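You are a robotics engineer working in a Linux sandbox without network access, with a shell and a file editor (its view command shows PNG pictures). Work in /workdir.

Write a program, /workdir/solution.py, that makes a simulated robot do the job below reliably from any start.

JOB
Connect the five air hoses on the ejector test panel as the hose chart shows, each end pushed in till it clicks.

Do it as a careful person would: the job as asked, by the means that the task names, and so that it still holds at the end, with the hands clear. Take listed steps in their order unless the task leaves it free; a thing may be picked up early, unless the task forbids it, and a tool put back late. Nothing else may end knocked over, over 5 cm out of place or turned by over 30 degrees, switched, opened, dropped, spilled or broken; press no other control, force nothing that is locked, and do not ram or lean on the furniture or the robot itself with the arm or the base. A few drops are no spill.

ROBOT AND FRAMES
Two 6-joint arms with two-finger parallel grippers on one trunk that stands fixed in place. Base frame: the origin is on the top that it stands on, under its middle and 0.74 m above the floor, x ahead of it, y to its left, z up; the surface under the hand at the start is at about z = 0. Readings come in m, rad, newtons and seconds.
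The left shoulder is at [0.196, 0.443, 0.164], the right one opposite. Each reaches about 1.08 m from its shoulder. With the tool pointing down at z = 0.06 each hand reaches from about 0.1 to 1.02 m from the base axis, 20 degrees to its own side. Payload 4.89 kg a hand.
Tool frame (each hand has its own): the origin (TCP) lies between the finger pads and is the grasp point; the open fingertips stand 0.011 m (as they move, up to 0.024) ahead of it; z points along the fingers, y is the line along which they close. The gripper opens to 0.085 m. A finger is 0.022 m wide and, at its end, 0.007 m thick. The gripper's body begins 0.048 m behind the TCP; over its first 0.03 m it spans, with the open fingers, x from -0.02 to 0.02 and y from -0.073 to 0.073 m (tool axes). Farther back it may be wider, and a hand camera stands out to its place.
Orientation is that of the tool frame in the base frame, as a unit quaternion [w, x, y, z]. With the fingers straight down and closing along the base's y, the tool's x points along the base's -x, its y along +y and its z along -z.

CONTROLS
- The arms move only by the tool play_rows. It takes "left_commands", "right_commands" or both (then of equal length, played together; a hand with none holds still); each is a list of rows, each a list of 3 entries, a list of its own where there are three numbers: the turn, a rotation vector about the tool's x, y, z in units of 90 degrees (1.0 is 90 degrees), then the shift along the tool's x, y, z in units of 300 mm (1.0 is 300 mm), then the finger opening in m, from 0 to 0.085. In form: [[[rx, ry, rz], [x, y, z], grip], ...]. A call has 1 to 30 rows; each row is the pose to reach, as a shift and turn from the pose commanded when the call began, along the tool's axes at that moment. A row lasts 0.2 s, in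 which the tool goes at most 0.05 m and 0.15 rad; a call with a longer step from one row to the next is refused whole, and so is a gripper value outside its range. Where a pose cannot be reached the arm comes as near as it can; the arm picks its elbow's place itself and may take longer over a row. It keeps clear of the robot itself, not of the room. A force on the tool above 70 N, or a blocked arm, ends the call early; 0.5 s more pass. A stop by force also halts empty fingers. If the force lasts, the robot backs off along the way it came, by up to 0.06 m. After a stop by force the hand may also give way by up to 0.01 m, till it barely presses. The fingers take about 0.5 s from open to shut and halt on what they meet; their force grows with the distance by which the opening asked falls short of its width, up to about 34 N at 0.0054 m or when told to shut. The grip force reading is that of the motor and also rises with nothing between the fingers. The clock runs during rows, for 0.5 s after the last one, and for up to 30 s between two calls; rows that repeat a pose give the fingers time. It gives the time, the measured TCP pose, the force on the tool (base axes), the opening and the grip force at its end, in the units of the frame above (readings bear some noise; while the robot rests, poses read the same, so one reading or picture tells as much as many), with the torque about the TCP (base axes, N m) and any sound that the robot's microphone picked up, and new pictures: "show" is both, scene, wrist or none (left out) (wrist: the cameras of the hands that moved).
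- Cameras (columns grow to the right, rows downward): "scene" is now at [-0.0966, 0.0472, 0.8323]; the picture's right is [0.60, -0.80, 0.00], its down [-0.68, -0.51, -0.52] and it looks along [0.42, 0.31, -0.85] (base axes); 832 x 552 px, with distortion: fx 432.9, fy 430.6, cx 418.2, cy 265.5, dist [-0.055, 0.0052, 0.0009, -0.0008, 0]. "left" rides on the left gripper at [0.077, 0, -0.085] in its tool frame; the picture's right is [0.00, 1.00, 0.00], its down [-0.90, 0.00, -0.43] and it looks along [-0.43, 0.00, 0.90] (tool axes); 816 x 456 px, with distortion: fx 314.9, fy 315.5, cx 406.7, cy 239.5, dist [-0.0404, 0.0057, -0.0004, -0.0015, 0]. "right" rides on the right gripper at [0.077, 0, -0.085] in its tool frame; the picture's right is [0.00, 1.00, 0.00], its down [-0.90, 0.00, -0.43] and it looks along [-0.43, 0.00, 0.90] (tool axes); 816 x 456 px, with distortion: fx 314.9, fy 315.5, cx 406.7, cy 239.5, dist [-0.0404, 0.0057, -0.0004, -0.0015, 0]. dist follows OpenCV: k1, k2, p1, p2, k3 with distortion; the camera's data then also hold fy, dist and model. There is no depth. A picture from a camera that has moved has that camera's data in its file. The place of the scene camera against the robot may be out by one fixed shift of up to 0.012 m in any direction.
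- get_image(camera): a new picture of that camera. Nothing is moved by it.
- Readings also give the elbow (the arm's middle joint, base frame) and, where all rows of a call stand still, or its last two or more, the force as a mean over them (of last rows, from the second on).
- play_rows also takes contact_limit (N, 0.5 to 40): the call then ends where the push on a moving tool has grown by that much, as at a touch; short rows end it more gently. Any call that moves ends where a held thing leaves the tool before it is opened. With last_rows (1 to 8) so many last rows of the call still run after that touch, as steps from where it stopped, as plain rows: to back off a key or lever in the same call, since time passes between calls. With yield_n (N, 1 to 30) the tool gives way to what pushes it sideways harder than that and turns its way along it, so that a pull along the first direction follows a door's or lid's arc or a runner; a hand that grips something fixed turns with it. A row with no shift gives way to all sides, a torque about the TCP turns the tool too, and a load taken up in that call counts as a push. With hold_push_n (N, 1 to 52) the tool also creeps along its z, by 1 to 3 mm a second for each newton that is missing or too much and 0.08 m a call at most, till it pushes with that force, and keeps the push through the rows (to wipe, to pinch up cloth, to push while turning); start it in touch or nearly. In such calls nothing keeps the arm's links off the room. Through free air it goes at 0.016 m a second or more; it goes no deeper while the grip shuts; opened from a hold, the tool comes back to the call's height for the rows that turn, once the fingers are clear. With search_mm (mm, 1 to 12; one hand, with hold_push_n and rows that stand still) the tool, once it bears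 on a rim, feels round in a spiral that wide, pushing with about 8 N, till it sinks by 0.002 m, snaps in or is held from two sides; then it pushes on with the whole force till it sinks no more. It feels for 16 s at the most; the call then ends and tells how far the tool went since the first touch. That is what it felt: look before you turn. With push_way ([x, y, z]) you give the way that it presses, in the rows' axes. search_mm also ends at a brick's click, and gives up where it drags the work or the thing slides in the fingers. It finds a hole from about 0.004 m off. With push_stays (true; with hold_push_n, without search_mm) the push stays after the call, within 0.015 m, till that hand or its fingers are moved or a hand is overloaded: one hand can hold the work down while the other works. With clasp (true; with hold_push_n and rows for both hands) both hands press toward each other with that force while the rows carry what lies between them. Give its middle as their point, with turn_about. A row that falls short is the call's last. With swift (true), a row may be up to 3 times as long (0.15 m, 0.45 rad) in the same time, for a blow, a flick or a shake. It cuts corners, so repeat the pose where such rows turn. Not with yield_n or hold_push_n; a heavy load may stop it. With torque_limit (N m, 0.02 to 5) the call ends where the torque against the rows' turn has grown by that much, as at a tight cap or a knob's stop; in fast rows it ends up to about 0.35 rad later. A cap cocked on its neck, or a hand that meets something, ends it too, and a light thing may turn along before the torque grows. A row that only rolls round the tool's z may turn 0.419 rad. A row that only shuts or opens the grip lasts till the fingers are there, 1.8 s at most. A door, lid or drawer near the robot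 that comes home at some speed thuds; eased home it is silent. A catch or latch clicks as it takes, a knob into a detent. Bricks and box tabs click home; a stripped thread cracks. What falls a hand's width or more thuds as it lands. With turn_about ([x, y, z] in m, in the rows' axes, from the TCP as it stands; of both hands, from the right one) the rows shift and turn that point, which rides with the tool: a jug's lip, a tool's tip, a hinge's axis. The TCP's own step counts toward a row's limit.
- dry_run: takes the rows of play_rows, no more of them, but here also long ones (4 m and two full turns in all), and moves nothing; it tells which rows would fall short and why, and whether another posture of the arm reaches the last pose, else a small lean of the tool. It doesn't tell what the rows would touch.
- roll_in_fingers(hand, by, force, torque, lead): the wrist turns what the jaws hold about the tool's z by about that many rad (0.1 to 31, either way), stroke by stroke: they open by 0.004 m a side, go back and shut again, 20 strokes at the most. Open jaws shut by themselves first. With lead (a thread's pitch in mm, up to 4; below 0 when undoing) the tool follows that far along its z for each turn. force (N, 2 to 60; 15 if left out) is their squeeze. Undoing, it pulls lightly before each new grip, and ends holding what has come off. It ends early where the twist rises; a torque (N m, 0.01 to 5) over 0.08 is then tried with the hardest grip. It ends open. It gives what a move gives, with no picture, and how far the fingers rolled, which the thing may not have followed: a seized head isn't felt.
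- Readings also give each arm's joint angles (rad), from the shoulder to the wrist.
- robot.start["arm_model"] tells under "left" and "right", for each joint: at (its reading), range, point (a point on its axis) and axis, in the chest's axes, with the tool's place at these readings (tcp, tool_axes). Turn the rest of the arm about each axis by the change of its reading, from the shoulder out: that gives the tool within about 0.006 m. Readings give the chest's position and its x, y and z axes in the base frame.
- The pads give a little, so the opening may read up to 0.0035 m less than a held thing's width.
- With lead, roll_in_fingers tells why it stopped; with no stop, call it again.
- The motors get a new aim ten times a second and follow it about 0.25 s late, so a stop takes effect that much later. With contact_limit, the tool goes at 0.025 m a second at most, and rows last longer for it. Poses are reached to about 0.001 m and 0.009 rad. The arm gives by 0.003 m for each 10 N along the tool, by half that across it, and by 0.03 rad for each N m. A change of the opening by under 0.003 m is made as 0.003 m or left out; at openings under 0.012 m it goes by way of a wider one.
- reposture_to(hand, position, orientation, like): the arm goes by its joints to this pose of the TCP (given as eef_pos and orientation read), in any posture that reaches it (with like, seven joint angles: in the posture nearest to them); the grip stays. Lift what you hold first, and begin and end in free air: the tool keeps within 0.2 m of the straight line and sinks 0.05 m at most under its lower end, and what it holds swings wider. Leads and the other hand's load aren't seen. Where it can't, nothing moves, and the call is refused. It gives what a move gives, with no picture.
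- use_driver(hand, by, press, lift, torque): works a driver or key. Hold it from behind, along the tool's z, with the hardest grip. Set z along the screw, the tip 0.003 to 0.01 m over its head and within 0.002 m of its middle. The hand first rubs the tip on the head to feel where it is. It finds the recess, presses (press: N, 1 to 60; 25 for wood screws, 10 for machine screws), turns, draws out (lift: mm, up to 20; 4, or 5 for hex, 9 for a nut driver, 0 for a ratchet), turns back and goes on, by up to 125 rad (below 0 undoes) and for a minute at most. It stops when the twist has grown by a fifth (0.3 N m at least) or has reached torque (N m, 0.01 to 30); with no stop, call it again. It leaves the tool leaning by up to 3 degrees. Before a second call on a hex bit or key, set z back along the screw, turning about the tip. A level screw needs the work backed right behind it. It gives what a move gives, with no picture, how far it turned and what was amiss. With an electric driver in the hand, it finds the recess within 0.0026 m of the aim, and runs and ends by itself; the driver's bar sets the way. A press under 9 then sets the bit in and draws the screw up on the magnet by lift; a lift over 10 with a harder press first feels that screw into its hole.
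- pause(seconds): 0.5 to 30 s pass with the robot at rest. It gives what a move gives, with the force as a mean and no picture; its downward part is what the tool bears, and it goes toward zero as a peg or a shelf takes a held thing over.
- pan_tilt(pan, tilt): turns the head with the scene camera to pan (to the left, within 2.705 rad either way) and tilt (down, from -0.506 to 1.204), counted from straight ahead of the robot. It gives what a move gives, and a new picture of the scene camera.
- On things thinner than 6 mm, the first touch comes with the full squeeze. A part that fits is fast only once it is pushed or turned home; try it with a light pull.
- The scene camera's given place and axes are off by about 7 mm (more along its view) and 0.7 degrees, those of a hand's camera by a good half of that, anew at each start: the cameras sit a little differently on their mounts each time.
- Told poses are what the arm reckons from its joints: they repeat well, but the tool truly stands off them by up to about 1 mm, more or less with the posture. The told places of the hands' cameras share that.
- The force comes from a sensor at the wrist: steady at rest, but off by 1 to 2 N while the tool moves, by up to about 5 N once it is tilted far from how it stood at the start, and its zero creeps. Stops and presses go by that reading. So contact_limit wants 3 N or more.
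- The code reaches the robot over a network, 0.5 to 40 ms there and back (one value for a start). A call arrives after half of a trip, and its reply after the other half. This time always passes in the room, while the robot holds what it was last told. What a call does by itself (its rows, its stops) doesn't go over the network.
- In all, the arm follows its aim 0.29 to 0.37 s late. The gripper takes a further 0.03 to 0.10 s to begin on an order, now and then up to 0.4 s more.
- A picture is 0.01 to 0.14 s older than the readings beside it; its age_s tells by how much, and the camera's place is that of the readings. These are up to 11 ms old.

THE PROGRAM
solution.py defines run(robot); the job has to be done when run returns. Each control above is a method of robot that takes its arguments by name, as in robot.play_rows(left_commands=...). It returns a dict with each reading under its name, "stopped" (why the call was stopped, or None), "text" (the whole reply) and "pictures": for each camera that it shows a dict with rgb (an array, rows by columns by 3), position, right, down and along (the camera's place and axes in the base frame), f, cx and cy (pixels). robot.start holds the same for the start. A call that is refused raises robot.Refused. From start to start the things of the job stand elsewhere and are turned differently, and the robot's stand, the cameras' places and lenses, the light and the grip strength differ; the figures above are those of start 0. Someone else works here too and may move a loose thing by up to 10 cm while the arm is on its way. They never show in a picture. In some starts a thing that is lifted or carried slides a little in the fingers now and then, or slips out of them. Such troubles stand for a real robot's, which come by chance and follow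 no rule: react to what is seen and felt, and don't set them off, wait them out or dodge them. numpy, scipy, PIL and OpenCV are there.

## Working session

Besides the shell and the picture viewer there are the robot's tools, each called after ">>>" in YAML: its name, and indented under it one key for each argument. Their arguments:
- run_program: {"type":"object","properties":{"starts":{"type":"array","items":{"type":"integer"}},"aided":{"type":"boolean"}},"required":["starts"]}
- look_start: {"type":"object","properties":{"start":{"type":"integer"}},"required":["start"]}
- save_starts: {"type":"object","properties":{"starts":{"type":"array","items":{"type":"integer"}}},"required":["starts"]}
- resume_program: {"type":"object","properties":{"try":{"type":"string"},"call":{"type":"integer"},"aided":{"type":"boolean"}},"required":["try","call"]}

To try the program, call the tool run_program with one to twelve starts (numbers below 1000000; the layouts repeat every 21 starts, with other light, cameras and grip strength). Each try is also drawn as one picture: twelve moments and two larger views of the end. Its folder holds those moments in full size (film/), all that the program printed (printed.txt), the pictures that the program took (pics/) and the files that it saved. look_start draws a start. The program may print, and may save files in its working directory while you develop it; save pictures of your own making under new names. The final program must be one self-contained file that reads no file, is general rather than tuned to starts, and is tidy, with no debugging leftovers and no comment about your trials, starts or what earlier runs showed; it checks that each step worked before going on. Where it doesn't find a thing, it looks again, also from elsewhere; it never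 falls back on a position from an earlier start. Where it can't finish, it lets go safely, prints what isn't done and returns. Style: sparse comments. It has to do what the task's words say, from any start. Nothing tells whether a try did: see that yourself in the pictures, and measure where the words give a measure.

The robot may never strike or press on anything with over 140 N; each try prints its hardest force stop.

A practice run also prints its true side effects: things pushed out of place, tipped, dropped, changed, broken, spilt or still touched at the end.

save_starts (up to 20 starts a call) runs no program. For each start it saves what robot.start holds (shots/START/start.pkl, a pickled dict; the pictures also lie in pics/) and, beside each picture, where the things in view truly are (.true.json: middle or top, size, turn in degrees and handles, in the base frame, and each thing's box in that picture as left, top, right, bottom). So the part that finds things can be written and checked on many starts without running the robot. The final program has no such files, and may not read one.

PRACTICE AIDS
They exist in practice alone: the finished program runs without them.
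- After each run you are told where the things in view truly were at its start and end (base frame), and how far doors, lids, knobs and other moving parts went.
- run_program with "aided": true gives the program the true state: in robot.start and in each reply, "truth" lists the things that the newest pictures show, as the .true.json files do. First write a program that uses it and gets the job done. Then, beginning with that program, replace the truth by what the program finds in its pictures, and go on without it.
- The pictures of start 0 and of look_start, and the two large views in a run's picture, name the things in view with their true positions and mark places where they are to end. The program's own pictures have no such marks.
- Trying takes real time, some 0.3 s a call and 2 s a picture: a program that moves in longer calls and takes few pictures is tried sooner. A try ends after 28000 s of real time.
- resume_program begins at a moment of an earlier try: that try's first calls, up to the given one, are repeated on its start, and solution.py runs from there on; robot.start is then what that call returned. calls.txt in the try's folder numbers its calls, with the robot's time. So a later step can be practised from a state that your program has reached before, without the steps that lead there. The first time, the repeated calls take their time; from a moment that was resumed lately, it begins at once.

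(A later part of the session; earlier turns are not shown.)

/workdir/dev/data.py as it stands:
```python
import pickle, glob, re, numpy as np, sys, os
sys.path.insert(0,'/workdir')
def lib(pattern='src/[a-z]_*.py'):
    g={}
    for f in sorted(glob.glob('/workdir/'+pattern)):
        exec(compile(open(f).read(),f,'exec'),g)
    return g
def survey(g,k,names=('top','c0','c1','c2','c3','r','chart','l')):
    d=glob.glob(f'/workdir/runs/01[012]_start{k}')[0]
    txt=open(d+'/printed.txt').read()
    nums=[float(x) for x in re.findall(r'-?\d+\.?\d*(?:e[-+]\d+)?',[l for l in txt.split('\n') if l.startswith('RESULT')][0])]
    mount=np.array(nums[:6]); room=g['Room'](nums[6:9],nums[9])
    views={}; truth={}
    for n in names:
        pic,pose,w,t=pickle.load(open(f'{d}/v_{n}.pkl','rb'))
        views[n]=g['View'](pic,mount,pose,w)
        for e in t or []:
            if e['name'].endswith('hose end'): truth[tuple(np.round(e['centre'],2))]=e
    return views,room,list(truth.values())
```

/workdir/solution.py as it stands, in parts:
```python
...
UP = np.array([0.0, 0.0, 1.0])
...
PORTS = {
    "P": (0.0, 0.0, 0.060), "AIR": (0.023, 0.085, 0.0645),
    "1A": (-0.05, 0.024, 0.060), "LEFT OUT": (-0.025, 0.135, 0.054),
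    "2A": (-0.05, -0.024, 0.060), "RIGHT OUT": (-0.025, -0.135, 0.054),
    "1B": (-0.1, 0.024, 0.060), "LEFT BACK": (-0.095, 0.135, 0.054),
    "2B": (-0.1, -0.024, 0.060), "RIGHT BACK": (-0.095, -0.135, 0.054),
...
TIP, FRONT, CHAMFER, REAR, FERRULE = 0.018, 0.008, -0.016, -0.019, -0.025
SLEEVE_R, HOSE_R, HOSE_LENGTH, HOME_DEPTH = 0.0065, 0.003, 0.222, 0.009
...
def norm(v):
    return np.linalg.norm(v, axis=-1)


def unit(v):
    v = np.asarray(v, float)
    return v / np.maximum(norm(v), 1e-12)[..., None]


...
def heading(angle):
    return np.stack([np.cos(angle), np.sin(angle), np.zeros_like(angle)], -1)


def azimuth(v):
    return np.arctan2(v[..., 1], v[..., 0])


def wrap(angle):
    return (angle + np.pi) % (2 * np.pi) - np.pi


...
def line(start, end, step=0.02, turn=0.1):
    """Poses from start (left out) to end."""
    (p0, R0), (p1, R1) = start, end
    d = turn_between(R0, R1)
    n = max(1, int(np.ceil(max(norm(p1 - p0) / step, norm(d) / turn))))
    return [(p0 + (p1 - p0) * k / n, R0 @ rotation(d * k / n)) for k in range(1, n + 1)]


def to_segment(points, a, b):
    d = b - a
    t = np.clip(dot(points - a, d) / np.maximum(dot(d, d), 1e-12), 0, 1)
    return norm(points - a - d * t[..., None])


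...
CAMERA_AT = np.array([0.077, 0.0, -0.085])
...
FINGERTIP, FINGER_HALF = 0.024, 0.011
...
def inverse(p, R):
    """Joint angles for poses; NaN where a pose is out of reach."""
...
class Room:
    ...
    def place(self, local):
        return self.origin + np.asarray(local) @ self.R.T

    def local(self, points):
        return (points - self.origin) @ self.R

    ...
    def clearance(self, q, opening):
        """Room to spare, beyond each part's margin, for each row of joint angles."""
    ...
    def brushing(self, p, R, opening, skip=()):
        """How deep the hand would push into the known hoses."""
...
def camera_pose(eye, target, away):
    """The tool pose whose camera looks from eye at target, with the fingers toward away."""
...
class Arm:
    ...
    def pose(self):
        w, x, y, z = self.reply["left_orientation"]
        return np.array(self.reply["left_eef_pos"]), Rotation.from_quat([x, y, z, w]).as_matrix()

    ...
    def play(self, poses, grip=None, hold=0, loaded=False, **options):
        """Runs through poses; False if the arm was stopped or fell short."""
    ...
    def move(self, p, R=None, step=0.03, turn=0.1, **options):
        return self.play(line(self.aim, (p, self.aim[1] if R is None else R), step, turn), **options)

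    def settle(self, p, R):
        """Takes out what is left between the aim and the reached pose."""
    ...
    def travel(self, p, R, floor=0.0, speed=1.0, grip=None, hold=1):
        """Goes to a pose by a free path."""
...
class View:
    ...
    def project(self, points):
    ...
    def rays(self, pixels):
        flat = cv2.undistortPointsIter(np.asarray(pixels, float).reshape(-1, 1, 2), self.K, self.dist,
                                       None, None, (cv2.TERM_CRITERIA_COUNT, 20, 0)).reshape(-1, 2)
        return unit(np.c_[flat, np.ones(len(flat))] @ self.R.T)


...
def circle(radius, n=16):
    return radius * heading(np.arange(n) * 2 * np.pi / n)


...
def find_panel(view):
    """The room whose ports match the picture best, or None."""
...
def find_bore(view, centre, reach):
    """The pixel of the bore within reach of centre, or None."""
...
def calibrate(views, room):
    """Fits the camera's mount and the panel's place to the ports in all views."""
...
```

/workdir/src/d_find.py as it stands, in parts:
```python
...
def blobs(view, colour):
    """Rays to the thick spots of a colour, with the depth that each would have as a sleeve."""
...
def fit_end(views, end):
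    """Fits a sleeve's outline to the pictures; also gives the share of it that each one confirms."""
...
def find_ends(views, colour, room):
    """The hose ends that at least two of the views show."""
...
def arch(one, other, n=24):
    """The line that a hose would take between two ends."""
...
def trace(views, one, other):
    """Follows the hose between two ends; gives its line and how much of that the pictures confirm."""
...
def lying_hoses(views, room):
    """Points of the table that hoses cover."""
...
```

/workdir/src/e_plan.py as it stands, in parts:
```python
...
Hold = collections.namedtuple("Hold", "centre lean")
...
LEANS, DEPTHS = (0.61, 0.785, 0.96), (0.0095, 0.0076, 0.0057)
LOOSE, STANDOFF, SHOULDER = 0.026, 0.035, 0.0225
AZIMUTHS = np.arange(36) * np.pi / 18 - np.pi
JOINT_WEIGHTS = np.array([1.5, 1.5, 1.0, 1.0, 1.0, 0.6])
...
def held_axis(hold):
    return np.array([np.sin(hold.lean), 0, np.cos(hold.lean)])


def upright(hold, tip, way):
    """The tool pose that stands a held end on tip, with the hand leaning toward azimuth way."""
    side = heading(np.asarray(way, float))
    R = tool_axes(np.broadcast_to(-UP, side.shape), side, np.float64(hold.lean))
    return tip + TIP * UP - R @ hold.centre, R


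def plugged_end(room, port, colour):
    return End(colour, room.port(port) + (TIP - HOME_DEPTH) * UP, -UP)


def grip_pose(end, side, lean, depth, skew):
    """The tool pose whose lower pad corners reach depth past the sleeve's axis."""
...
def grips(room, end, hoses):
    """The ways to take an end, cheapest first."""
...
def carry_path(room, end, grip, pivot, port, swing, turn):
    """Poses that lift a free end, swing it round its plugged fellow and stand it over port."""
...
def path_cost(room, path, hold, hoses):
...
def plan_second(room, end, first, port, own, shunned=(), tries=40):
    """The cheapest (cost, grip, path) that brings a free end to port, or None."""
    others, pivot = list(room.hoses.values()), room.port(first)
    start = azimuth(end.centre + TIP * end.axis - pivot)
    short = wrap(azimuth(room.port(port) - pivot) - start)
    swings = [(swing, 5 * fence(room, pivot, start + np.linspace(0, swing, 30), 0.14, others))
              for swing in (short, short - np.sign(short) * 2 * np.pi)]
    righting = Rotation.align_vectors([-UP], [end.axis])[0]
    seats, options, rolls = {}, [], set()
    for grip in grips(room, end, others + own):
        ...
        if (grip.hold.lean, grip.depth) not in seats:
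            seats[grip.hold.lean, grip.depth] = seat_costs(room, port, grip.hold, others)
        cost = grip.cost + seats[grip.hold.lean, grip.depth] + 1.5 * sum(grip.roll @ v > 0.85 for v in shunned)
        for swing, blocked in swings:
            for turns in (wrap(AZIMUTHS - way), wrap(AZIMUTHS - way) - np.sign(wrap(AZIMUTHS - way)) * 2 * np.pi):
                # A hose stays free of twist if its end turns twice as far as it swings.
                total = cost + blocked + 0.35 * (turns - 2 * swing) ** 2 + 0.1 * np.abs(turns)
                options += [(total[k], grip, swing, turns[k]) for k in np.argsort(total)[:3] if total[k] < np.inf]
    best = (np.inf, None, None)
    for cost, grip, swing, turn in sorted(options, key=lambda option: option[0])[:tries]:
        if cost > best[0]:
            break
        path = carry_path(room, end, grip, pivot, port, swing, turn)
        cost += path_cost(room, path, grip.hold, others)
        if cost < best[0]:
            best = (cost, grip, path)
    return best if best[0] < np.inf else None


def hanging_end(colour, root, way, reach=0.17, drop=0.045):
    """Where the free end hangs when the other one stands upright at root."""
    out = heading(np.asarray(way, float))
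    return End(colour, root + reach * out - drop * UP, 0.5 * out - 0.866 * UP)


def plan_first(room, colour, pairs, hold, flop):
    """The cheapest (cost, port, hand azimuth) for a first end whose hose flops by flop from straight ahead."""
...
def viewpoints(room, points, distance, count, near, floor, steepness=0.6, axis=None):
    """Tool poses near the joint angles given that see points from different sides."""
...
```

```bash
cd /workdir; python - <<'EOF'
import re
s=open('src/e_plan.py').read()
s=s.replace('''    """The cheapest (cost, grip, path) that brings a free end to port, or None."""''','''    """The cheapest (cost, grip, swing, turn) that brings a free end to port, or None."""''')
s=s.replace('''    best = (np.inf, None, None)
    for cost, grip, swing, turn in sorted''','''    best = (np.inf,)
    for cost, grip, swing, turn in sorted''')
s=s.replace('''        path = carry_path(room, end, grip, pivot, port, swing, turn)
        cost += path_cost(room, path, grip.hold, others)
        if cost < best[0]:
            best = (cost, grip, path)''','''        cost += path_cost(room, carry_path(room, end, grip, pivot, port, swing, turn), grip.hold, others)
        if cost < best[0]:
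            best = (cost, grip, swing, turn)''')
s=s.replace("LOOSE, STANDOFF, SHOULDER = 0.026, 0.035, 0.0225","LOOSE, STANDOFF = 0.026, 0.035")
open('src/e_plan.py','w').write(s)
EOF
cat > src/f_job.py <<'EOF'


# ---------------------------------------------------------------- the job

WIRING = (("yellow", ("2B", "RIGHT BACK")), ("yellow", ("1B", "LEFT BACK")),
          ("blue", ("2A", "RIGHT OUT")), ("blue", ("1A", "LEFT OUT")), ("black", ("P", "AIR")))
LOOKOUTS = ((0.3, 0.41, 0.36), (0.3, 0.3, 0.4), (0.26, 0.5, 0.4))
CALIBRATION = (((-0.02, 0.17, 0.28), (-0.02, 0.06, 0), (0.7, -0.7, 0)), ((0.09, 0, 0.24), (-0.05, 0, 0.05), (0, -1, 0)),
               ((-0.04, 0, 0.22), (-0.04, 0, 0), (1, 0.3, 0)), ((-0.02, -0.17, 0.28), (-0.02, -0.06, 0), (0.3, 1, 0)))
RIGHT_REST = np.array([0.5, -0.3, 0.32])
HIGH, CARRY = 0.21, 0.33
PECKS = sorted(itertools.product(np.arange(-3, 4) * 0.0018, np.arange(-1, 2) * 0.0018),
               key=lambda at: np.hypot(at[0], 2.2 * at[1]))[:15]


class Setback(Exception):
    pass


def spread(x0, x1, y0, y1, z=0.01):
    return np.array([(x, y, z) for x in np.linspace(x0, x1, 5) for y in np.linspace(y0, y1, 4)])


def spots_on(end):
    return end.centre + np.outer([TIP, FRONT, MIDDLE, REAR, FERRULE - 0.01], end.axis)


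def sight_port(views, guess):
    """Where the pictures put a port's mouth."""
    A, b = np.eye(3), guess.copy()
    for view in views:
        pixel = find_bore(view, guess, 0.003)
        log('   bore', pixel, view.project(guess))  #dev
        if pixel is not None:
            ray = view.rays(pixel)[0]
            weight = 12 * (np.eye(3) - np.outer(ray, ray))
            A, b = A + weight, b + weight @ view.eye
    return np.linalg.solve(A, b)


def measure_flop(view, end):
    """The azimuth toward which the hose of an upright end hangs; None if that is out of sight."""
    best = (1.0, None)
    for ray, depth in blobs(view, end.colour):
        points = view.eye + np.outer(np.linspace(0.7, 1.4, 71) * depth / (ray @ view.R[:, 2]), ray) - end.centre
        off = np.sqrt(((norm(points[:, :2]) - 0.165) / 0.05) ** 2 + ((points[:, 2] + 0.04) / 0.07) ** 2
                      + np.linspace(-0.75, 1, 71) ** 2)
        if off.min() < best[0]:
            best = (off.min(), azimuth(points[off.argmin()]))
            log('   flop blob', points[off.argmin()], off.min())  #dev
    return best[1]


class Job:
    def __init__(self, robot):
        self.robot = robot
        self.arm = Arm(robot, Room(np.array(LOOKOUTS[0]) * [1, 1, 0] + [0.07, 0, 0]))
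        self.way_back = []
        self.shunned = collections.defaultdict(list)

    @property
    def room(self):
        return self.arm.room

    def tour(self, poses, floor):
        return [self.arm.look() for p, R in poses if self.arm.travel(p, R, floor, hold=2)]

    def survey(self, points, distance=0.33, count=3):
        self.rise(HIGH)
        return self.tour(viewpoints(self.room, points, distance, count, self.arm.joints, HIGH, 0.7), HIGH)

    def rise(self, height):
        """Goes up along the freest straight line."""
        p, R = self.arm.aim
        if p[2] > height - 0.005:
            return
        slants = np.vstack([0 * UP, circle(0.25, 8), circle(0.6, 8)])
        points = p + (UP + slants)[:, None] * np.linspace(0, height - p[2], 25)[:, None]
        turned = np.broadcast_to(R, points.shape[:2] + (3, 3))
        spare = self.room.clearance(inverse(points, turned), self.arm.width)
        free = np.logical_and.accumulate(spare >= np.clip(spare[:, :1], -0.02, 0) - 0.001, 1).sum(1)
        brush = self.room.brushing(points, turned, self.arm.width).mean(1)
        k = (free / 25 - 60 * brush - 0.15 * norm(slants)).argmax()
        log('   rise', k, free[k], brush[k])  #dev
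        self.arm.move(points[k, free[k] - 1] if free[k] else points[0, 6], step=0.02)

    def prepare(self):
        start = self.robot.start
        w, x, y, z = start["right_orientation"]
        shift = Rotation.from_quat([x, y, z, w]).inv().apply(RIGHT_REST - start["right_eef_pos"])
        self.robot.play_rows(right_commands=[[[0, 0, 0], (shift * t / 0.3).tolist(), 0.085]
                                             for t in np.linspace(0, 1, int(norm(shift) / 0.04) + 2)[1:]])
        for eye in np.array(LOOKOUTS):
            views = self.tour([camera_pose(eye, eye * [1, 1, 0], [1, 0, 0])], 0.2)
            room = find_panel(views[0]) if views else None
            if room:
                self.arm.room = room
                views += self.tour([camera_pose(room.place(eye), room.place(at), away)
                                    for eye, at, away in CALIBRATION], 0.15)
                fitted = calibrate(views, room)
                if fitted:
                    self.arm.mount, self.arm.room = fitted
                    log('ROOM', self.arm.mount, self.room.origin, self.room.yaw)  #dev
                    self.arm.play([], grip=LOOSE)
                    return
        raise Setback("the panel was not found")

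    def loose_ends(self, views, colour):
        plugs = [plugged_end(self.room, port, colour).centre for port in self.room.plugged]
        ends = [self.settled(end) for end in find_ends(views, colour, self.room)
                if all(norm(end.centre - plug) > 0.012 for plug in plugs)]
        for end in ends: log('  found', end.centre, end.axis, versus(end))  #dev
        return ends

    def settled(self, end):
        """Puts an end that seems to lie on the table exactly on it."""
        table = self.room.origin[2] + SLEEVE_R
        if abs(end.centre[2] - table) > 0.0018 or abs(end.axis[2]) > 0.05:
            return end
        return End(end.colour, np.r_[end.centre[:2], table], unit(end.axis * [1, 1, 0]))

    def clutter(self, lying, end):
        """The points of hoses on the table, but for those of this end."""
        ray = end.centre + np.outer([TIP, -0.05], end.axis)
        return lying[to_segment(lying, *ray) > 0.0095]

    def refine(self, end, grip):
        """Measures an end from close by, in postures like that of the grip."""
        poses = viewpoints(self.room, spots_on(end), 0.19, 2, inverse(grip.p, grip.R), end.centre[2] + 0.05,
                           0.4, end.axis)
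        views = self.tour(poses, min([HIGH] + [p[2] for p, _ in poses]))
        if len(views) == 2:
            fitted, shares = fit_end(views, end)
            log('  refine', fitted.centre, fitted.axis, shares, versus(fitted))  #dev
            if min(shares) > 0.55:
                return self.settled(fitted), views
            for fitted in self.loose_ends(views, end.colour):
                if norm(fitted.centre - end.centre) < 0.02:
                    return fitted, views
        raise Setback(f"the {end.colour} end is not where it was seen")

    def take(self, end, grip, views):
        """Closes the fingers on an end; gives that end and the grip as they turned out."""
        arm = self.arm
        log('  grip', grip.cost, grip.p, 'lean', grip.hold.lean, 'depth', grip.depth, 'skew', grip.skew, 'roll', grip.roll, 'back', grip.back)  #dev
        above = grip.p + STANDOFF * grip.back
        if not arm.travel(above, grip.R, min(above[2], 0.1), grip=grip.opening, hold=2):
            raise Setback(f"no way leads to the {end.colour} end")
        fitted, shares = fit_end(views + [arm.look()], end)
        log('  standoff', fitted.centre, fitted.axis, shares, versus(fitted))  #dev
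        if shares[-1] < 0.3 or norm(fitted.centre - end.centre) > 0.004:
            raise Setback(f"the {end.colour} end has moved")
        end = self.settled(fitted)
        p, R, _ = grip_pose(end, grip.roll, grip.hold.lean, grip.depth, grip.skew)
        self.way_back = [arm.aim]
        arm.move(p + 0.6 * STANDOFF * grip.back, R, step=0.01)
        if arm.move(p, R, step=0.004, hold=2, contact_limit=5):
            arm.settle(p, R)
        elif norm(arm.pose[0] - p) < 0.003:
            arm.move(arm.pose[0] + 0.0007 * grip.back, R, hold=1)
        else:
            raise Setback(f"the fingers met something on their way to the {end.colour} end")
        p, R = arm.pose
        arm.play([], grip=0, hold=3)
        log('  closed', arm.width, arm.reply['left_gripper_force'], arm.force, arm.pose[0] - p)  #dev
        if not 0.0113 < arm.width < 0.0142:
            raise Setback(f"the fingers did not close on the {end.colour} sleeve")
        axis = R.T @ end.axis
        hold = Hold(None, np.arctan2(axis[0], axis[2]))
        middle = R.T @ (end.centre + MIDDLE * end.axis - p) * [1, 0, 1]
        self.hold = hold._replace(centre=middle - MIDDLE * held_axis(hold))
        log('  hold', self.hold)  #dev
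        arm.look(); log('   held', versus(self.held(end.colour)))  #dev
        return end, grip._replace(p=p, R=R, hold=self.hold)

    def held(self, colour):
        p, R = self.arm.pose
        return End(colour, p + R @ self.hold.centre, R @ held_axis(self.hold))

    def check_grip(self):
        if not 0.0113 < self.arm.width < 0.0142:
            raise Setback("the end slipped out of the fingers")

    def first_end(self, colour, pairs):
        arm, room = self.arm, self.room
        side = np.sign(sum(PORTS[port][1] for port in pairs[0]))
        for region in (spread(-0.24, 0.24, 0.16 * side, 0.38 * side), spread(-0.24, 0.24, -0.16 * side, -0.38 * side),
                       spread(-0.24, 0.16, -0.18, 0.18)):
            views = self.survey(room.place(region))
            lying = lying_hoses(views, room)

            def ways(end):
                return grips(room, end, [self.clutter(lying, end), *room.hoses.values()])

            options = [(found[0], end) for end in self.loose_ends(views, colour) if (found := ways(end))]
            if options:
                break
        else:
            raise Setback(f"no {colour} hose was found within reach")
        grip, end = min(options, key=lambda option: option[0].cost + 3 * sum(
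            norm(option[1].centre - place) < 0.02 for place in self.shunned[colour]))
        self.shunned[colour].append(end.centre)
        end, views = self.refine(end, grip)
        found = ways(end)
        if not found:
            raise Setback(f"the {colour} end is out of reach")
        end, grip = self.take(end, found[0], views)
        self.way_back += [arm.aim]
        arm.move(grip.p + 0.02 * UP, step=0.007)
        self.rise(CARRY)
        self.way_back += [arm.aim]
        self.check_grip()
        spot = room.place([0, np.clip(room.local(end.centre)[1], -0.22, 0.18), CARRY])
        p, R = upright(self.hold, spot, AZIMUTHS)
        q = inverse(p, R)
        k = np.argmin(np.where(room.clearance(q, 0.014) > 0.005, np.abs(q - arm.joints) @ JOINT_WEIGHTS, np.inf))
        if not arm.travel(p[k], R[k], arm.aim[0][2], speed=0.7, hold=5):
            raise Setback(f"the {colour} end could not be turned upright")
        self.check_grip()
        out = measure_flop(arm.look(), self.held(colour))
        flop = 0.0 if out is None else wrap(out - AZIMUTHS[k] - np.pi)
        log('  flop', out, np.degrees(flop), true_flop(self, colour, AZIMUTHS[k]), versus(self.held(colour)))  #dev
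        plan = plan_first(room, colour, pairs, self.hold, flop)
        log('  plan first', plan)  #dev
        if plan is None:
            raise Setback(f"no port for the {colour} hose can be reached")
        _, port, way = plan
        if not arm.travel(*upright(self.hold, room.port(port) * [1, 1, 0] + (CARRY - 0.04) * UP, way), CARRY - 0.04, speed=0.7, hold=3):
            raise Setback(f"no way leads to {port}")
        self.way_back += [arm.aim]
        views = []
        for height in (0.1, 0.018):
            arm.move(*upright(self.hold, room.port(port) + height * UP, way), step=0.015, hold=2)
            self.check_grip()
            views.append(arm.look())
        log('   held', versus(self.held(colour)), true_flop(self, colour, way))  #dev
        self.seat(port, colour, way, views)
        root = plugged_end(room, port, colour)
        self.free = hanging_end(colour, root.centre, way + np.pi + flop)
        room.hoses[port] = arch(root, self.free, 60)
        self.let_go(way)

    def second_end(self, colour, first, port):
        arm, room = self.arm, self.room
        root = plugged_end(room, first, colour)
        expected = room.hoses[first][-1]
        ring = root.centre * [1, 1, 0] + circle(0.17, 12) + 0.03 * UP
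        for points, distance in ((np.vstack([room.hoses[first][::12], expected + circle(0.06, 8) - 0.03 * UP]), 0.3),
                                 (ring, 0.4), (ring[:7], 0.33), (ring[6:], 0.33)):
            views = self.survey(points, distance)
            traced = [(*trace(views, root, end), end) for end in self.loose_ends(views, colour)
                      if norm(end.centre - root.centre) < HOSE_LENGTH + 0.04]
            log('  traced', [(t[1], t[2].centre) for t in traced])  #dev
            if traced and max(t[1] for t in traced) > 0.7:
                break
        else:
            raise Setback(f"the free end of the hose in {first} was not found")
        own, _, end = max(traced, key=lambda t: t[1])
        lying = lying_hoses(views, room)

        def planned(end):
            del room.hoses[first]
            near = [self.clutter(lying, end), own[norm(own - end.centre) > 0.05]]
            plan = plan_second(room, end, first, port, near, self.shunned[port])
            room.hoses[first] = near[1]
            if plan is None:
                raise Setback(f"the free end of the hose in {first} cannot be brought to {port}")
            log('  plan second', plan[0], plan[2:])  #dev
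            return plan[1:]

        grip = planned(end)[0]
        self.shunned[port].append(grip.roll)
        end, views = self.refine(end, grip)
        self.shunned[port].pop()
        grip, swing, turn = planned(end)
        self.shunned[port].append(grip.roll)
        end, grip = self.take(end, grip, views)
        path = carry_path(room, end, grip, room.port(first), port, swing, turn)
        for start in range(0, len(path), 8):
            self.way_back += [arm.aim]
            if not arm.play(path[start:start + 8], contact_limit=7):
                raise Setback(f"the {colour} hose caught on something")
            self.way_back += path[start:start + 7]
            self.check_grip()
        way = azimuth(path[-1][1][:, 0])
        views = []
        for height in (0.05, 0.018):
            arm.move(*upright(self.hold, room.port(port) + height * UP, way), step=0.01, hold=2)
            self.check_grip()
            views.append(arm.look())
        log('   held', versus(self.held(colour)))  #dev
        self.seat(port, colour, way, views)
        room.hoses[first] = arch(root, plugged_end(room, port, colour), 60)
        self.let_go(way)
        line_, share = trace(self.survey(room.hoses[first][::6], 0.3, 2), root, plugged_end(room, port, colour))
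        log('  arc', share, np.abs(line_[::6] - arch(root, plugged_end(room, port, colour), 72)[::6]).max(0))  #dev
        if share > 0.8:
            room.hoses[first] = line_

    def clicked(self):
        return any("snap" in sound for sound in self.arm.sounds)

    def push(self, floor):
        """Steps the held end down, giving way sideways; False if it bears on the rim."""
        arm = self.arm
        zero, force, touch, inside = arm.force, np.zeros(3), None, False
        while force[2] < 28 and arm.pose[0][2] > floor and not self.clicked():
            step = 0.001 if inside else 0.0013
            arm.play([(arm.aim[0] + 0.00017 * force * [1, 1, 0] - step * UP, arm.aim[1])], hold=2, loaded=True)
            force, z = arm.force - zero, arm.pose[0][2]
            log('     push', 1000 * (self.held('x').centre + TIP * self.held('x').axis - self.mouth), force, arm.sounds)  #dev
            self.check_grip()
            if touch is None and force[2] > 2.5:
                touch = (z, force[2])
            elif touch and not inside and force[2] > max(8.5, touch[1] + 4):
                inside = touch[0] - z > 0.00012 * (force[2] - touch[1])
                if not inside:
                    return False
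        return True

    def push_by_shoulder(self, mouth):
        """Takes the hose just behind the sleeve, which gives a firmer push than friction."""
        arm, hold = self.arm, self.hold
        p, R = arm.pose
        edge = (FINGERTIP - hold.centre[2]) / np.cos(hold.lean) + 0.0048 * np.tan(hold.lean)
        height = mouth[2] - 0.004 + TIP - (R @ hold.centre)[2] + edge - REAR + 0.001
        arm.play([(p, R)], hold=1, loaded=True)
        arm.play([], grip=0.022, hold=1)
        arm.move(np.r_[p[:2], height], step=0.01, hold=1)
        arm.play([], grip=0, hold=3)
        zero, force = arm.force, np.zeros(3)
        while force[2] < 34 and arm.pose[0][2] > height - 0.012 and not self.clicked():
            arm.play([(arm.aim[0] - 0.0015 * UP, R)], hold=2, loaded=True)
            force = arm.force - zero
            log('     shoulder', 1000 * (arm.pose[0] - np.r_[p[:2], height]), force, arm.width, arm.sounds)  #dev
        middle = arm.aim[0]
        for shift in circle(0.0025, 6):
            if not self.clicked():
                arm.play([(middle + shift, R)], hold=2, loaded=True)
                log('     wiggle', 1000 * (arm.pose[0] - np.r_[p[:2], height]), arm.force - zero, arm.width, arm.sounds)  #dev

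    def seat(self, port, colour, way, views):
        arm = self.arm
        mouth = sight_port(views, self.room.port(port))
        self.mouth = mouth; log('  seat', port, 'way', np.degrees(way), 'mouth-port', 1000 * (mouth - self.room.port(port)))  #dev
        p, R = upright(self.hold, mouth, way)
        arm.sounds.clear()
        for ahead, aside in PECKS:
            over = p + ahead * heading(way) + aside * R[:, 1] + 0.0025 * UP
            log('    peck', ahead, aside)  #dev
            arm.move(over, R, step=0.006, hold=2)
            arm.settle(over, R)
            if self.push(p[2] - HOME_DEPTH - 0.002):
                break
            arm.move(arm.pose[0] + 0.003 * UP, R, loaded=True)
        else:
            raise Setback(f"the {colour} end did not find the bore of {port}")
        if not self.clicked():
            self.push_by_shoulder(mouth)
        if not self.clicked():
            raise Setback(f"the {colour} end did not click into {port}")
        self.room.plugged[port] = colour
        self.way_back = []
        print(f"{colour} hose clicked into {port}")

    def let_go(self, way):
        arm = self.arm
        p, R = arm.pose
        arm.play([(p, R)], hold=1, loaded=True)
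        arm.play([], grip=LOOSE - 0.002, hold=2)
        arm.move(p + 0.03 * heading(way) + 0.012 * UP, step=0.01)
        self.rise(HIGH)

    def recover(self):
        raise SystemExit  #dev

    def work(self):
        for _ in range(40):
            todo = [(colour, pair) for colour, pair in WIRING if not set(pair) <= set(self.room.plugged)]
            if not todo:
                return
            colour, pair = min(todo, key=lambda hose: not set(hose[1]) & set(self.room.plugged))
            first, second = sorted(pair, key=lambda port: port not in self.room.plugged)
            log('STEP', colour, first, second, first in self.room.plugged)  #dev
            try:
                if first in self.room.plugged:
                    self.second_end(colour, first, second)
                else:
                    self.first_end(colour, [pair for other, pair in todo if other == colour])
            except Setback as setback:
                print(setback)
                return  #dev
                self.recover()


def run(robot):
    job = Job(robot)
    job.prepare()
    job.work()
EOF
cat > dev/hooks.py <<'EOF'


# ---- dev hooks
import pickle, time
np.set_printoptions(precision=4, suppress=True, linewidth=200)
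DEV = {'n': 0, 'truth': [], 'calls': 0, 't': 0.0}
def fmt(x):
    if isinstance(x, (float, np.floating)): return f'{x:.4f}'
    if isinstance(x, (list, tuple)): return '(' + ', '.join(fmt(v) for v in x) + ')'
    return str(x)
def log(*a):
    print(f"[{DEV['calls']} {DEV['t']:.0f}s p{DEV['n']}]", *[fmt(x) for x in a], flush=True)
_listen = Arm.listen
def listen(self, reply):
    DEV['calls'] += 1; DEV['t'] = reply['time_s']
    _listen(self, reply)
    keys = ('time_s', 'left_', 'right_', 'chest', 'head', 'left joints', 'right joints')
    odd = [l for l in reply['text'].split('\n') if l.strip() and not l.startswith(keys)]
    if odd or reply['stopped']: log('      !!', reply['stopped'], odd, self.pose[0])
Arm.listen = listen
def look(self):
    r = self.robot.get_image(camera='left')
    DEV['n'] += 1; DEV['calls'] += 1
    pic = dict(r['pictures']['left'])
    DEV['truth'] = [t for t in r.get('truth') or [] if t['name'].endswith('hose end')] + DEV['truth'][:0]
    DEV.setdefault('recent', []).append(DEV['truth'])
    small = dict(pic); small['rgb'] = cv2.imencode('.png', pic['rgb'])[1]
    pickle.dump(dict(pic=small, pose=self.pose, width=self.width, truth=r.get('truth'), mount=self.mount, origin=self.room.origin, yaw=self.room.yaw,
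                     plugged=dict(self.room.plugged), hoses=dict(self.room.hoses), joints=self.joints, hold=tuple(getattr(DEV.get('job'), 'hold', ()))), open(f"v_{DEV['n']:03d}.pkl", 'wb'))
    return View(pic, self.mount, self.pose, self.width)
Arm.look = look
_init = Job.__init__
def init(self, robot):
    _init(self, robot); DEV['job'] = self
Job.__init__ = init
def truths(colour, n=3):
    return [t for ts in DEV.get('recent', [])[::-1][:n] for t in ts if t['name'].startswith(colour)]
def versus(end):
    ts = [t for t in truths(end.colour) if norm(np.array(t['centre']) - end.centre) < 0.03]
    if not ts: return 'no truth'
    t = ts[0]
    return f"err {np.round(1000 * (end.centre - t['centre']), 1)} yaw {np.degrees(azimuth(end.axis)):.0f}/{t.get('yaw')} tilt {np.degrees(np.arccos(-end.axis[2])):.1f}/{t.get('tilt')}"
def true_flop(job, colour, way):
    c = job.held(colour).centre
    out = []
    for t in truths(colour, 1):
        d = np.array(t['centre']) - c
        if 0.03 < norm(d) < 0.26: out.append(f"true flop {np.degrees(wrap(azimuth(d) - way - np.pi)):.0f} reach {norm(d[:2]):.3f} dz {d[2]:.3f}")
    return out
EOF
cat > dev/build.sh <<'EOF'
#!/bin/bash
cd /workdir
if [ "$1" = final ]; then cat src/[a-z]_*.py | grep -v '#dev$' > solution.py
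else cat src/[a-z]_*.py dev/hooks.py > solution.py; fi
python -m pyflakes solution.py 2>/dev/null || python -m py_compile solution.py
wc -l solution.py
EOF
chmod +x dev/build.sh; dev/build.sh
cat > dev/t10.py <<'EOF'
from data import *
import time
g=lib(); globals().update(g); g['log']=print
np.set_printoptions(precision=3,suppress=True)
for k in (0,1,2,3,4,5):
    views,room,truth=survey(g,k,('top',))
    q0=inverse(*views['top'].pose)
    for region in (spread(-0.24,0.24,0.16,0.38),spread(-0.24,0.24,-0.16,-0.38),spread(-0.24,0.16,-0.18,0.18)):
        t=time.time(); ps=viewpoints(room,room.place(region),0.33,3,q0,0.21,0.7)
        print(k,round(time.time()-t,2),[np.round(room.local(p+R@CAMERA_AT),2) for p,R in ps],[np.round(inverse(p,R),1) for p,R in ps])
    hold=Hold(grip_pose(End('y',np.zeros(3),np.array([1.,0,0])),UP,0.61,0.0057,0.0)[2],0.61)
    for flop in (0,-1.5,1.5):
        t=time.time(); print(flop,plan_first(room,'yellow',[w[1] for w in WIRING[:2]],hold,flop),time.time()-t)
EOF
cd dev; OMP_NUM_THREADS=1 python t10.py
```

```text
1438 solution.py
0 0.01 [array([0.01, 0.08, 0.28]), array([0.03, 0.26, 0.34]), array([-0.15,  0.34,  0.3 ])] [array([-0.7, -0.3,  2.3,  2.2,  1.9,  0.8]), array([-0.8, -0.3,  2.1,  2. ,  1.8, -2.4]), array([-1.6, -0.4,  2.2,  1.8,  1.2, -2.7])]
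0 0.01 [array([ 0.02, -0.06,  0.27]), array([ 0.03, -0.28,  0.34]), array([ 0.01, -0.46,  0.28])] [array([-0.3, -0.4,  2.2,  1.6,  1.2, -1.9]), array([ 0. , -0.3,  2.1,  1.7,  1.4,  1.6]), array([0.6, 0.1, 1.7, 1.6, 1.9, 2.2])]
0 0.01 [array([0.05, 0.01, 0.33]), array([-0.11, -0.08,  0.32]), array([ 0.08, -0.17,  0.27])] [array([-0.3,  0. ,  1.8,  1.4,  1.8, -0.8]), array([ 0. , -0.5,  2.3,  1.8,  1.9, -0.5]), array([-0. , -0.1,  2. ,  1.6,  1.9,  2.1])]
0 (np.float64(0.14214081129255252), '1B', np.float64(-1.3962634015954636)) 0.40047264099121094
-1.5 (np.float64(0.13211538522253802), '1B', np.float64(0.0)) 0.36646342277526855
1.5 (np.float64(0.11949925829749494), '2B', np.float64(0.17453292519943275)) 0.4120469093322754
1 0.01 [array([0.01, 0.08, 0.28]), array([0.03, 0.26, 0.34]), array([-0.15,  0.34,  0.3 ])] [array([-0.6, -0.4,  2.3,  2.1,  1.9,  0.9]), array([-0.7, -0.3,  2.2,  2. ,  1.8, -2.3]), array([-1.6, -0.6,  2.3,  1.7,  1.2, -2.7])]
1 0.01 [array([ 0.02, -0.06,  0.27]), array([ 0.03, -0.28,  0.34]), array([ 0.18, -0.16,  0.26])] [array([-0.1, -0.4,  2.2,  1.7,  1.1, -1.7]), array([ 0.2, -0.3,  2.1,  1.8,  1.4,  1.7]), array([ 0.1,  0.2,  1.6,  1.3,  1.3, -1.9])]
1 0.01 [array([0.05, 0.01, 0.33]), array([-0.17, -0.07,  0.3 ]), array([ 0.09, -0.17,  0.27])] [array([-0.4,  0. ,  1.8,  1.4,  1.6,  0.2]), array([-0. , -0.8,  2.4,  1.8,  1.8, -0.1]), array([0.1, 0. , 1.8, 1.4, 1.9, 1.6])]
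0 (np.float64(0.17981340264385098), '1B', np.float64(-1.5707963267948966)) 0.4184246063232422
-1.5 (np.float64(0.13480215172792995), '1B', np.float64(0.0)) 0.3869450092315674
1.5 (np.float64(0.1272450185449243), '2B', np.float64(0.0)) 0.40566539764404297
2 0.01 [array([0.01, 0.08, 0.28]), array([0.03, 0.26, 0.34]), array([-0.15,  0.34,  0.3 ])] [array([-0.6, -0.4,  2.3,  2.1,  1.9,  0.9]), array([-0.7, -0.3,  2.2,  2. ,  1.8, -2.3]), array([-1.6, -0.6,  2.3,  1.7,  1.2, -2.6])]
2 0.01 [array([ 0.02, -0.06,  0.27]), array([ 0.03, -0.28,  0.34]), array([ 0.18, -0.16,  0.26])] [array([-0.1, -0.4,  2.2,  1.7,  1.1, -1.7]), array([ 0.2, -0.2,  2.1,  1.8,  1.4,  1.7]), array([ 0.1,  0.3,  1.6,  1.3,  1.3, -1.9])]
2 0.01 [array([0.05, 0.01, 0.33]), array([-0.17, -0.07,  0.3 ]), array([ 0.09, -0.17,  0.27])] [array([-0.4,  0. ,  1.8,  1.4,  1.6,  0.2]), array([-0. , -0.8,  2.4,  1.8,  1.8, -0.1]), array([0.1, 0. , 1.8, 1.4, 1.9, 1.6])]
0 (np.float64(0.18053125876728526), '1B', np.float64(-1.5707963267948966)) 0.4197385311126709
-1.5 (np.float64(0.13541410732041398), '1B', np.float64(0.0)) 0.3837716579437256
1.5 (np.float64(0.12735705657683355), '2B', np.float64(0.0)) 0.4025442600250244
3 0.01 [array([0.01, 0.08, 0.28]), array([0.03, 0.26, 0.34]), array([-0.15,  0.34,  0.3 ])] [array([-0.6, -0.4,  2.3,  2.1,  1.9,  0.9]), array([-0.7, -0.3,  2.2,  2. ,  1.8, -2.3]), array([-1.6, -0.6,  2.3,  1.7,  1.2, -2.7])]
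3 0.01 [array([ 0.02, -0.06,  0.27]), array([ 0.03, -0.28,  0.34]), array([ 0.18, -0.16,  0.26])] [array([-0.2, -0.4,  2.2,  1.7,  1.1, -1.7]), array([ 0.2, -0.3,  2.1,  1.8,  1.4,  1.7]), array([ 0.1,  0.3,  1.6,  1.3,  1.3, -1.9])]
3 0.01 [array([0.05, 0.01, 0.33]), array([-0.17, -0.07,  0.3 ]), array([ 0.08, -0.17,  0.27])] [array([-0.4,  0. ,  1.8,  1.4,  1.6,  0.2]), array([-0. , -0.8,  2.4,  1.8,  1.8, -0.1]), array([0.1, 0. , 1.8, 1.4, 1.9, 1.6])]
0 (np.float64(0.18259720421211634), '1B', np.float64(-1.5707963267948966)) 0.4200890064239502
-1.5 (np.float64(0.13678641745722994), '1B', np.float64(0.0)) 0.3894078731536865
1.5 (np.float64(0.12768245723942995), '2B', np.float64(0.0)) 0.40454816818237305
4 0.01 [array([0.01, 0.08, 0.28]), array([0.03, 0.26, 0.34]), array([-0.15,  0.34,  0.3 ])] [array([-0.6, -0.4,  2.3,  2.1,  1.9,  0.9]), array([-0.7, -0.3,  2.2,  2. ,  1.8, -2.3]), array([-1.6, -0.6,  2.3,  1.7,  1.2, -2.7])]
4 0.01 [array([ 0.02, -0.06,  0.27]), array([ 0.03, -0.28,  0.34]), array([ 0.18, -0.16,  0.26])] [array([-0.2, -0.4,  2.2,  1.7,  1.1, -1.7]), array([ 0.2, -0.3,  2.1,  1.8,  1.4,  1.7]), array([ 0.1,  0.3,  1.6,  1.3,  1.3, -1.9])]
4 0.01 [array([0.05, 0.01, 0.33]), array([-0.17, -0.07,  0.3 ]), array([ 0.08, -0.17,  0.27])] [array([-0.4,  0. ,  1.8,  1.4,  1.6,  0.2]), array([-0. , -0.8,  2.4,  1.8,  1.8, -0.1]), array([0.1, 0. , 1.8, 1.4, 1.9, 1.6])]
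0 (np.float64(0.18270105836172285), '1B', np.float64(-1.5707963267948966)) 0.42113327980041504
-1.5 (np.float64(0.1358766289764649), '1B', np.float64(0.0)) 0.3928658962249756
1.5 (np.float64(0.1276989330725682), '2B', np.float64(0.0)) 0.4083521366119385
5 0.01 [array([0.01, 0.08, 0.28]), array([0.03, 0.26, 0.34]), array([0.21, 0.19, 0.25])] [array([-0.5, -0.4,  2.3,  2. ,  1.9,  1.1]), array([-0.6, -0.4,  2.2,  1.9,  1.8, -2.2]), array([-0.5,  0.2,  1.7,  1.5,  1.9,  2.2])]
5 0.01 [array([ 0.02, -0.06,  0.27]), array([ 0.03, -0.28,  0.34]), array([ 0.18, -0.16,  0.26])] [array([ 0. , -0.3,  2.2,  1.8,  1.1, -1.6]), array([ 0.3, -0.2,  2. ,  1.8,  1.4,  1.9]), array([ 0.2,  0.3,  1.5,  1.4,  1.3, -1.8])]
5 0.01 [array([0.05, 0.01, 0.33]), array([-0.11, -0.08,  0.32]), array([ 0.08, -0.17,  0.27])] [array([-0.3,  0. ,  1.8,  1.4,  1.6,  0.3]), array([ 0.3, -0.4,  2.2,  1.7,  1.9, -0.1]), array([ 0.2, -0. ,  1.9,  1.5,  1.8,  2.3])]
0 (np.float64(0.24583122480624348), '1B', np.float64(-1.7453292519943295)) 0.4305226802825928
-1.5 (np.float64(0.26875724285688785), '2B', np.float64(-2.0943951023931957)) 0.41293859481811523
1.5 (np.float64(0.15214935856318637), '2B', np.float64(-0.17453292519943275)) 0.47207045555114746
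```

>>> run_program:
  starts: [0]
  aided: true

```text
start 0: the program ran to its end; ended at 522 s after 328 calls; force stops 0; side effects: none; picture: runs/013_start0/film.png
truly, at the start (base frame, m): black hose middle [0.442, 0.795, 0.004]; black hose end middle [0.309, 0.78, 0.007], turned -82.0 degrees; black hose end middle [0.575, 0.816, 0.007], turned -82.0 degrees; blue hose middle [0.296, 0.665, 0.004]; blue hose end middle [0.163, 0.687, 0.006], turned -98.0 degrees; blue hose end middle [0.429, 0.649, 0.006], turned -98.0 degrees; yellow hose middle [0.45, 0.725, 0.004]; yellow hose end middle [0.316, 0.721, 0.007], turned -87.0 degrees; yellow hose end middle [0.584, 0.735, 0.007], turned -87.0 degrees; blue hose middle [0.377, 0.142, 0.004]; blue hose end middle [0.243, 0.138, 0.006], turned -87.0 degrees; blue hose end middle [0.511, 0.152, 0.006], turned -87.0 degrees; yellow hose middle [0.31, 0.217, 0.004]; yellow hose end middle [0.179, 0.244, 0.007], turned -100.0 degrees; yellow hose end middle [0.443, 0.195, 0.007], turned -100.0 degrees; yellow cloth middle [0.344, -0.137, 0.021], its own corners [[0.382, -0.096, 0.055], [0.292, -0.062, 0.03], [0.294, -0.196, 0.005], [0.382, -0.23, 0.014]], 29% lying open
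truly, at the end (base frame, m): yellow hose middle [0.281, 0.377, 0.136]; yellow hose end middle [0.275, 0.318, 0.063], turned 91.0 degrees; blue hose middle [0.35, 0.555, 0.102]; blue hose end middle [0.387, 0.638, 0.021], turned -92.0 degrees; yellow cloth middle [0.344, -0.137, 0.021], its own corners [[0.382, -0.096, 0.055], [0.292, -0.062, 0.03], [0.294, -0.196, 0.005], [0.382, -0.23, 0.014]], 29% lying open; laundry tray middle [0.275, -0.205, 0.015], turned -90.0 degrees; hose chart middle [0.642, 0.452, 0.133], turned -90.0 degrees; blue cloth middle [0.219, -0.139, 0.02], its own corners [[0.287, -0.062, 0.009], [0.167, -0.063, 0.027], [0.14, -0.193, 0.03], [0.295, -0.202, 0.009]], 33% lying open
r [ 1.8  1.1 -0.6] yaw -8/-61.0 tilt 0.3/2
[280 456s p69]    bore [402.3543 131.6831] [399.6298 131.3538]
[280 456s p69]    bore [402.3995 202.6064] [400.0101 202.2771]
[280 456s p69]   seat LEFT OUT way 20.0198 mouth-port [ 0.2989 -1.0002  0.1203]
[280 456s p69]     peck 0.0000 0.0000
[282 458s p69]      push [ 0.1683 -0.2988  1.7716] [ 0.01  0.18 -0.02] ()
[283 460s p69]      push [ 0.0683 -0.0988  0.4716] [-0.28  0.25  0.12] ()
[284 461s p69]      push [ 0.2387 -0.1976 -0.4416] [-0.09  0.03  3.03] ()
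[285 462s p69]      push [ 0.2521 -0.2157 -0.4924] [-0.25 -0.01  7.51] ()
[286 463s p69]      push [ 0.5497  1.2301 -2.0911] [-0.28  2.48  5.89] ()
[287 465s p69]      push [ 0.6068  1.1492 -2.9532] [0.92 1.27 8.26] ()
[288 466s p69]      push [ 0.3169  1.1761 -4.0445] [1.08 1.07 8.6 ] ()
[289 467s p69]      push [ 0.3582  1.1688 -4.3121] [ 0.98  0.92 10.18] ()
[290 468s p69]      push [ 0.5011  1.1595 -4.6073] [-0.84 -0.3  12.94] ()
[291 469s p69]      push [ 0.5717  1.1509 -4.8628] [ 0.59  0.69 14.06] ()
[292 471s p69]      push [ 0.4427  1.0524 -5.5746] [-1.05 -0.49 16.73] ()
[293 472s p69]       !! None (heard: snap) [0.3635 0.5941 0.0781]
[293 472s p69]      push [ 0.6302  1.0581 -8.8953] [ 0.66  0.86 11.57] (heard: snap)
blue hose clicked into LEFT OUT
[296 476s p69]    rise 0 25 0.0000
[301 482s p71]   arc 0.8958 [0.0228 0.0189 0.0347]
[301 482s p71] STEP blue 2A RIGHT OUT False
[313 503s p77]   found [0.3667 0.6499 0.0157] [ 0.1277  0.5263 -0.8406] err [-0.3 -0.1 -0.3] yaw 76/-77.0 tilt 32.8/34
[317 508s p79]   refine [0.3678 0.6503 0.015 ] [ 0.1565  0.5344 -0.8306] (0.9074, 0.8889) err [ 0.8  0.3 -1. ] yaw 74/-77.0 tilt 33.8/34
[317 508s p79]   grip 0.0254 [0.3646 0.6516 0.0375] lean 0.6100 depth 0.0095 skew 0.0000 roll [-0.0212  0.8426  0.5381] back [-0.0212  0.8426  0.5381]
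[319 510s p80]   standoff [0.3676 0.6506 0.0151] [ 0.1532  0.5392 -0.8281] (0.7593, 0.8889, 0.9091) err [ 0.6  0.6 -0.9] yaw 74/-77.0 tilt 34.1/34
[324 518s p80]   closed 0.0128 33.8000 [-0.06  0.01 -0.92] [0. 0. 0.]
[324 518s p80]   hold ([-0.      0.      0.0222], 0.6136)
[325 518s p81]    held err [ 0.3  0.6 -0.9] yaw 74/-76.0 tilt 34.1/35
[326 519s p81]    rise 0 25 0.0000
[327 522s p81]       !! stopped in row 14 (left hand): the held thing left the tool; the commanded pose is now the measured one (heard: thud, stopped in row 14 (left hand): the held thing left the tool; the commanded pose is now the measured one) [0.3637 0.6521 0.3302]
the end slipped out of the fingers
```

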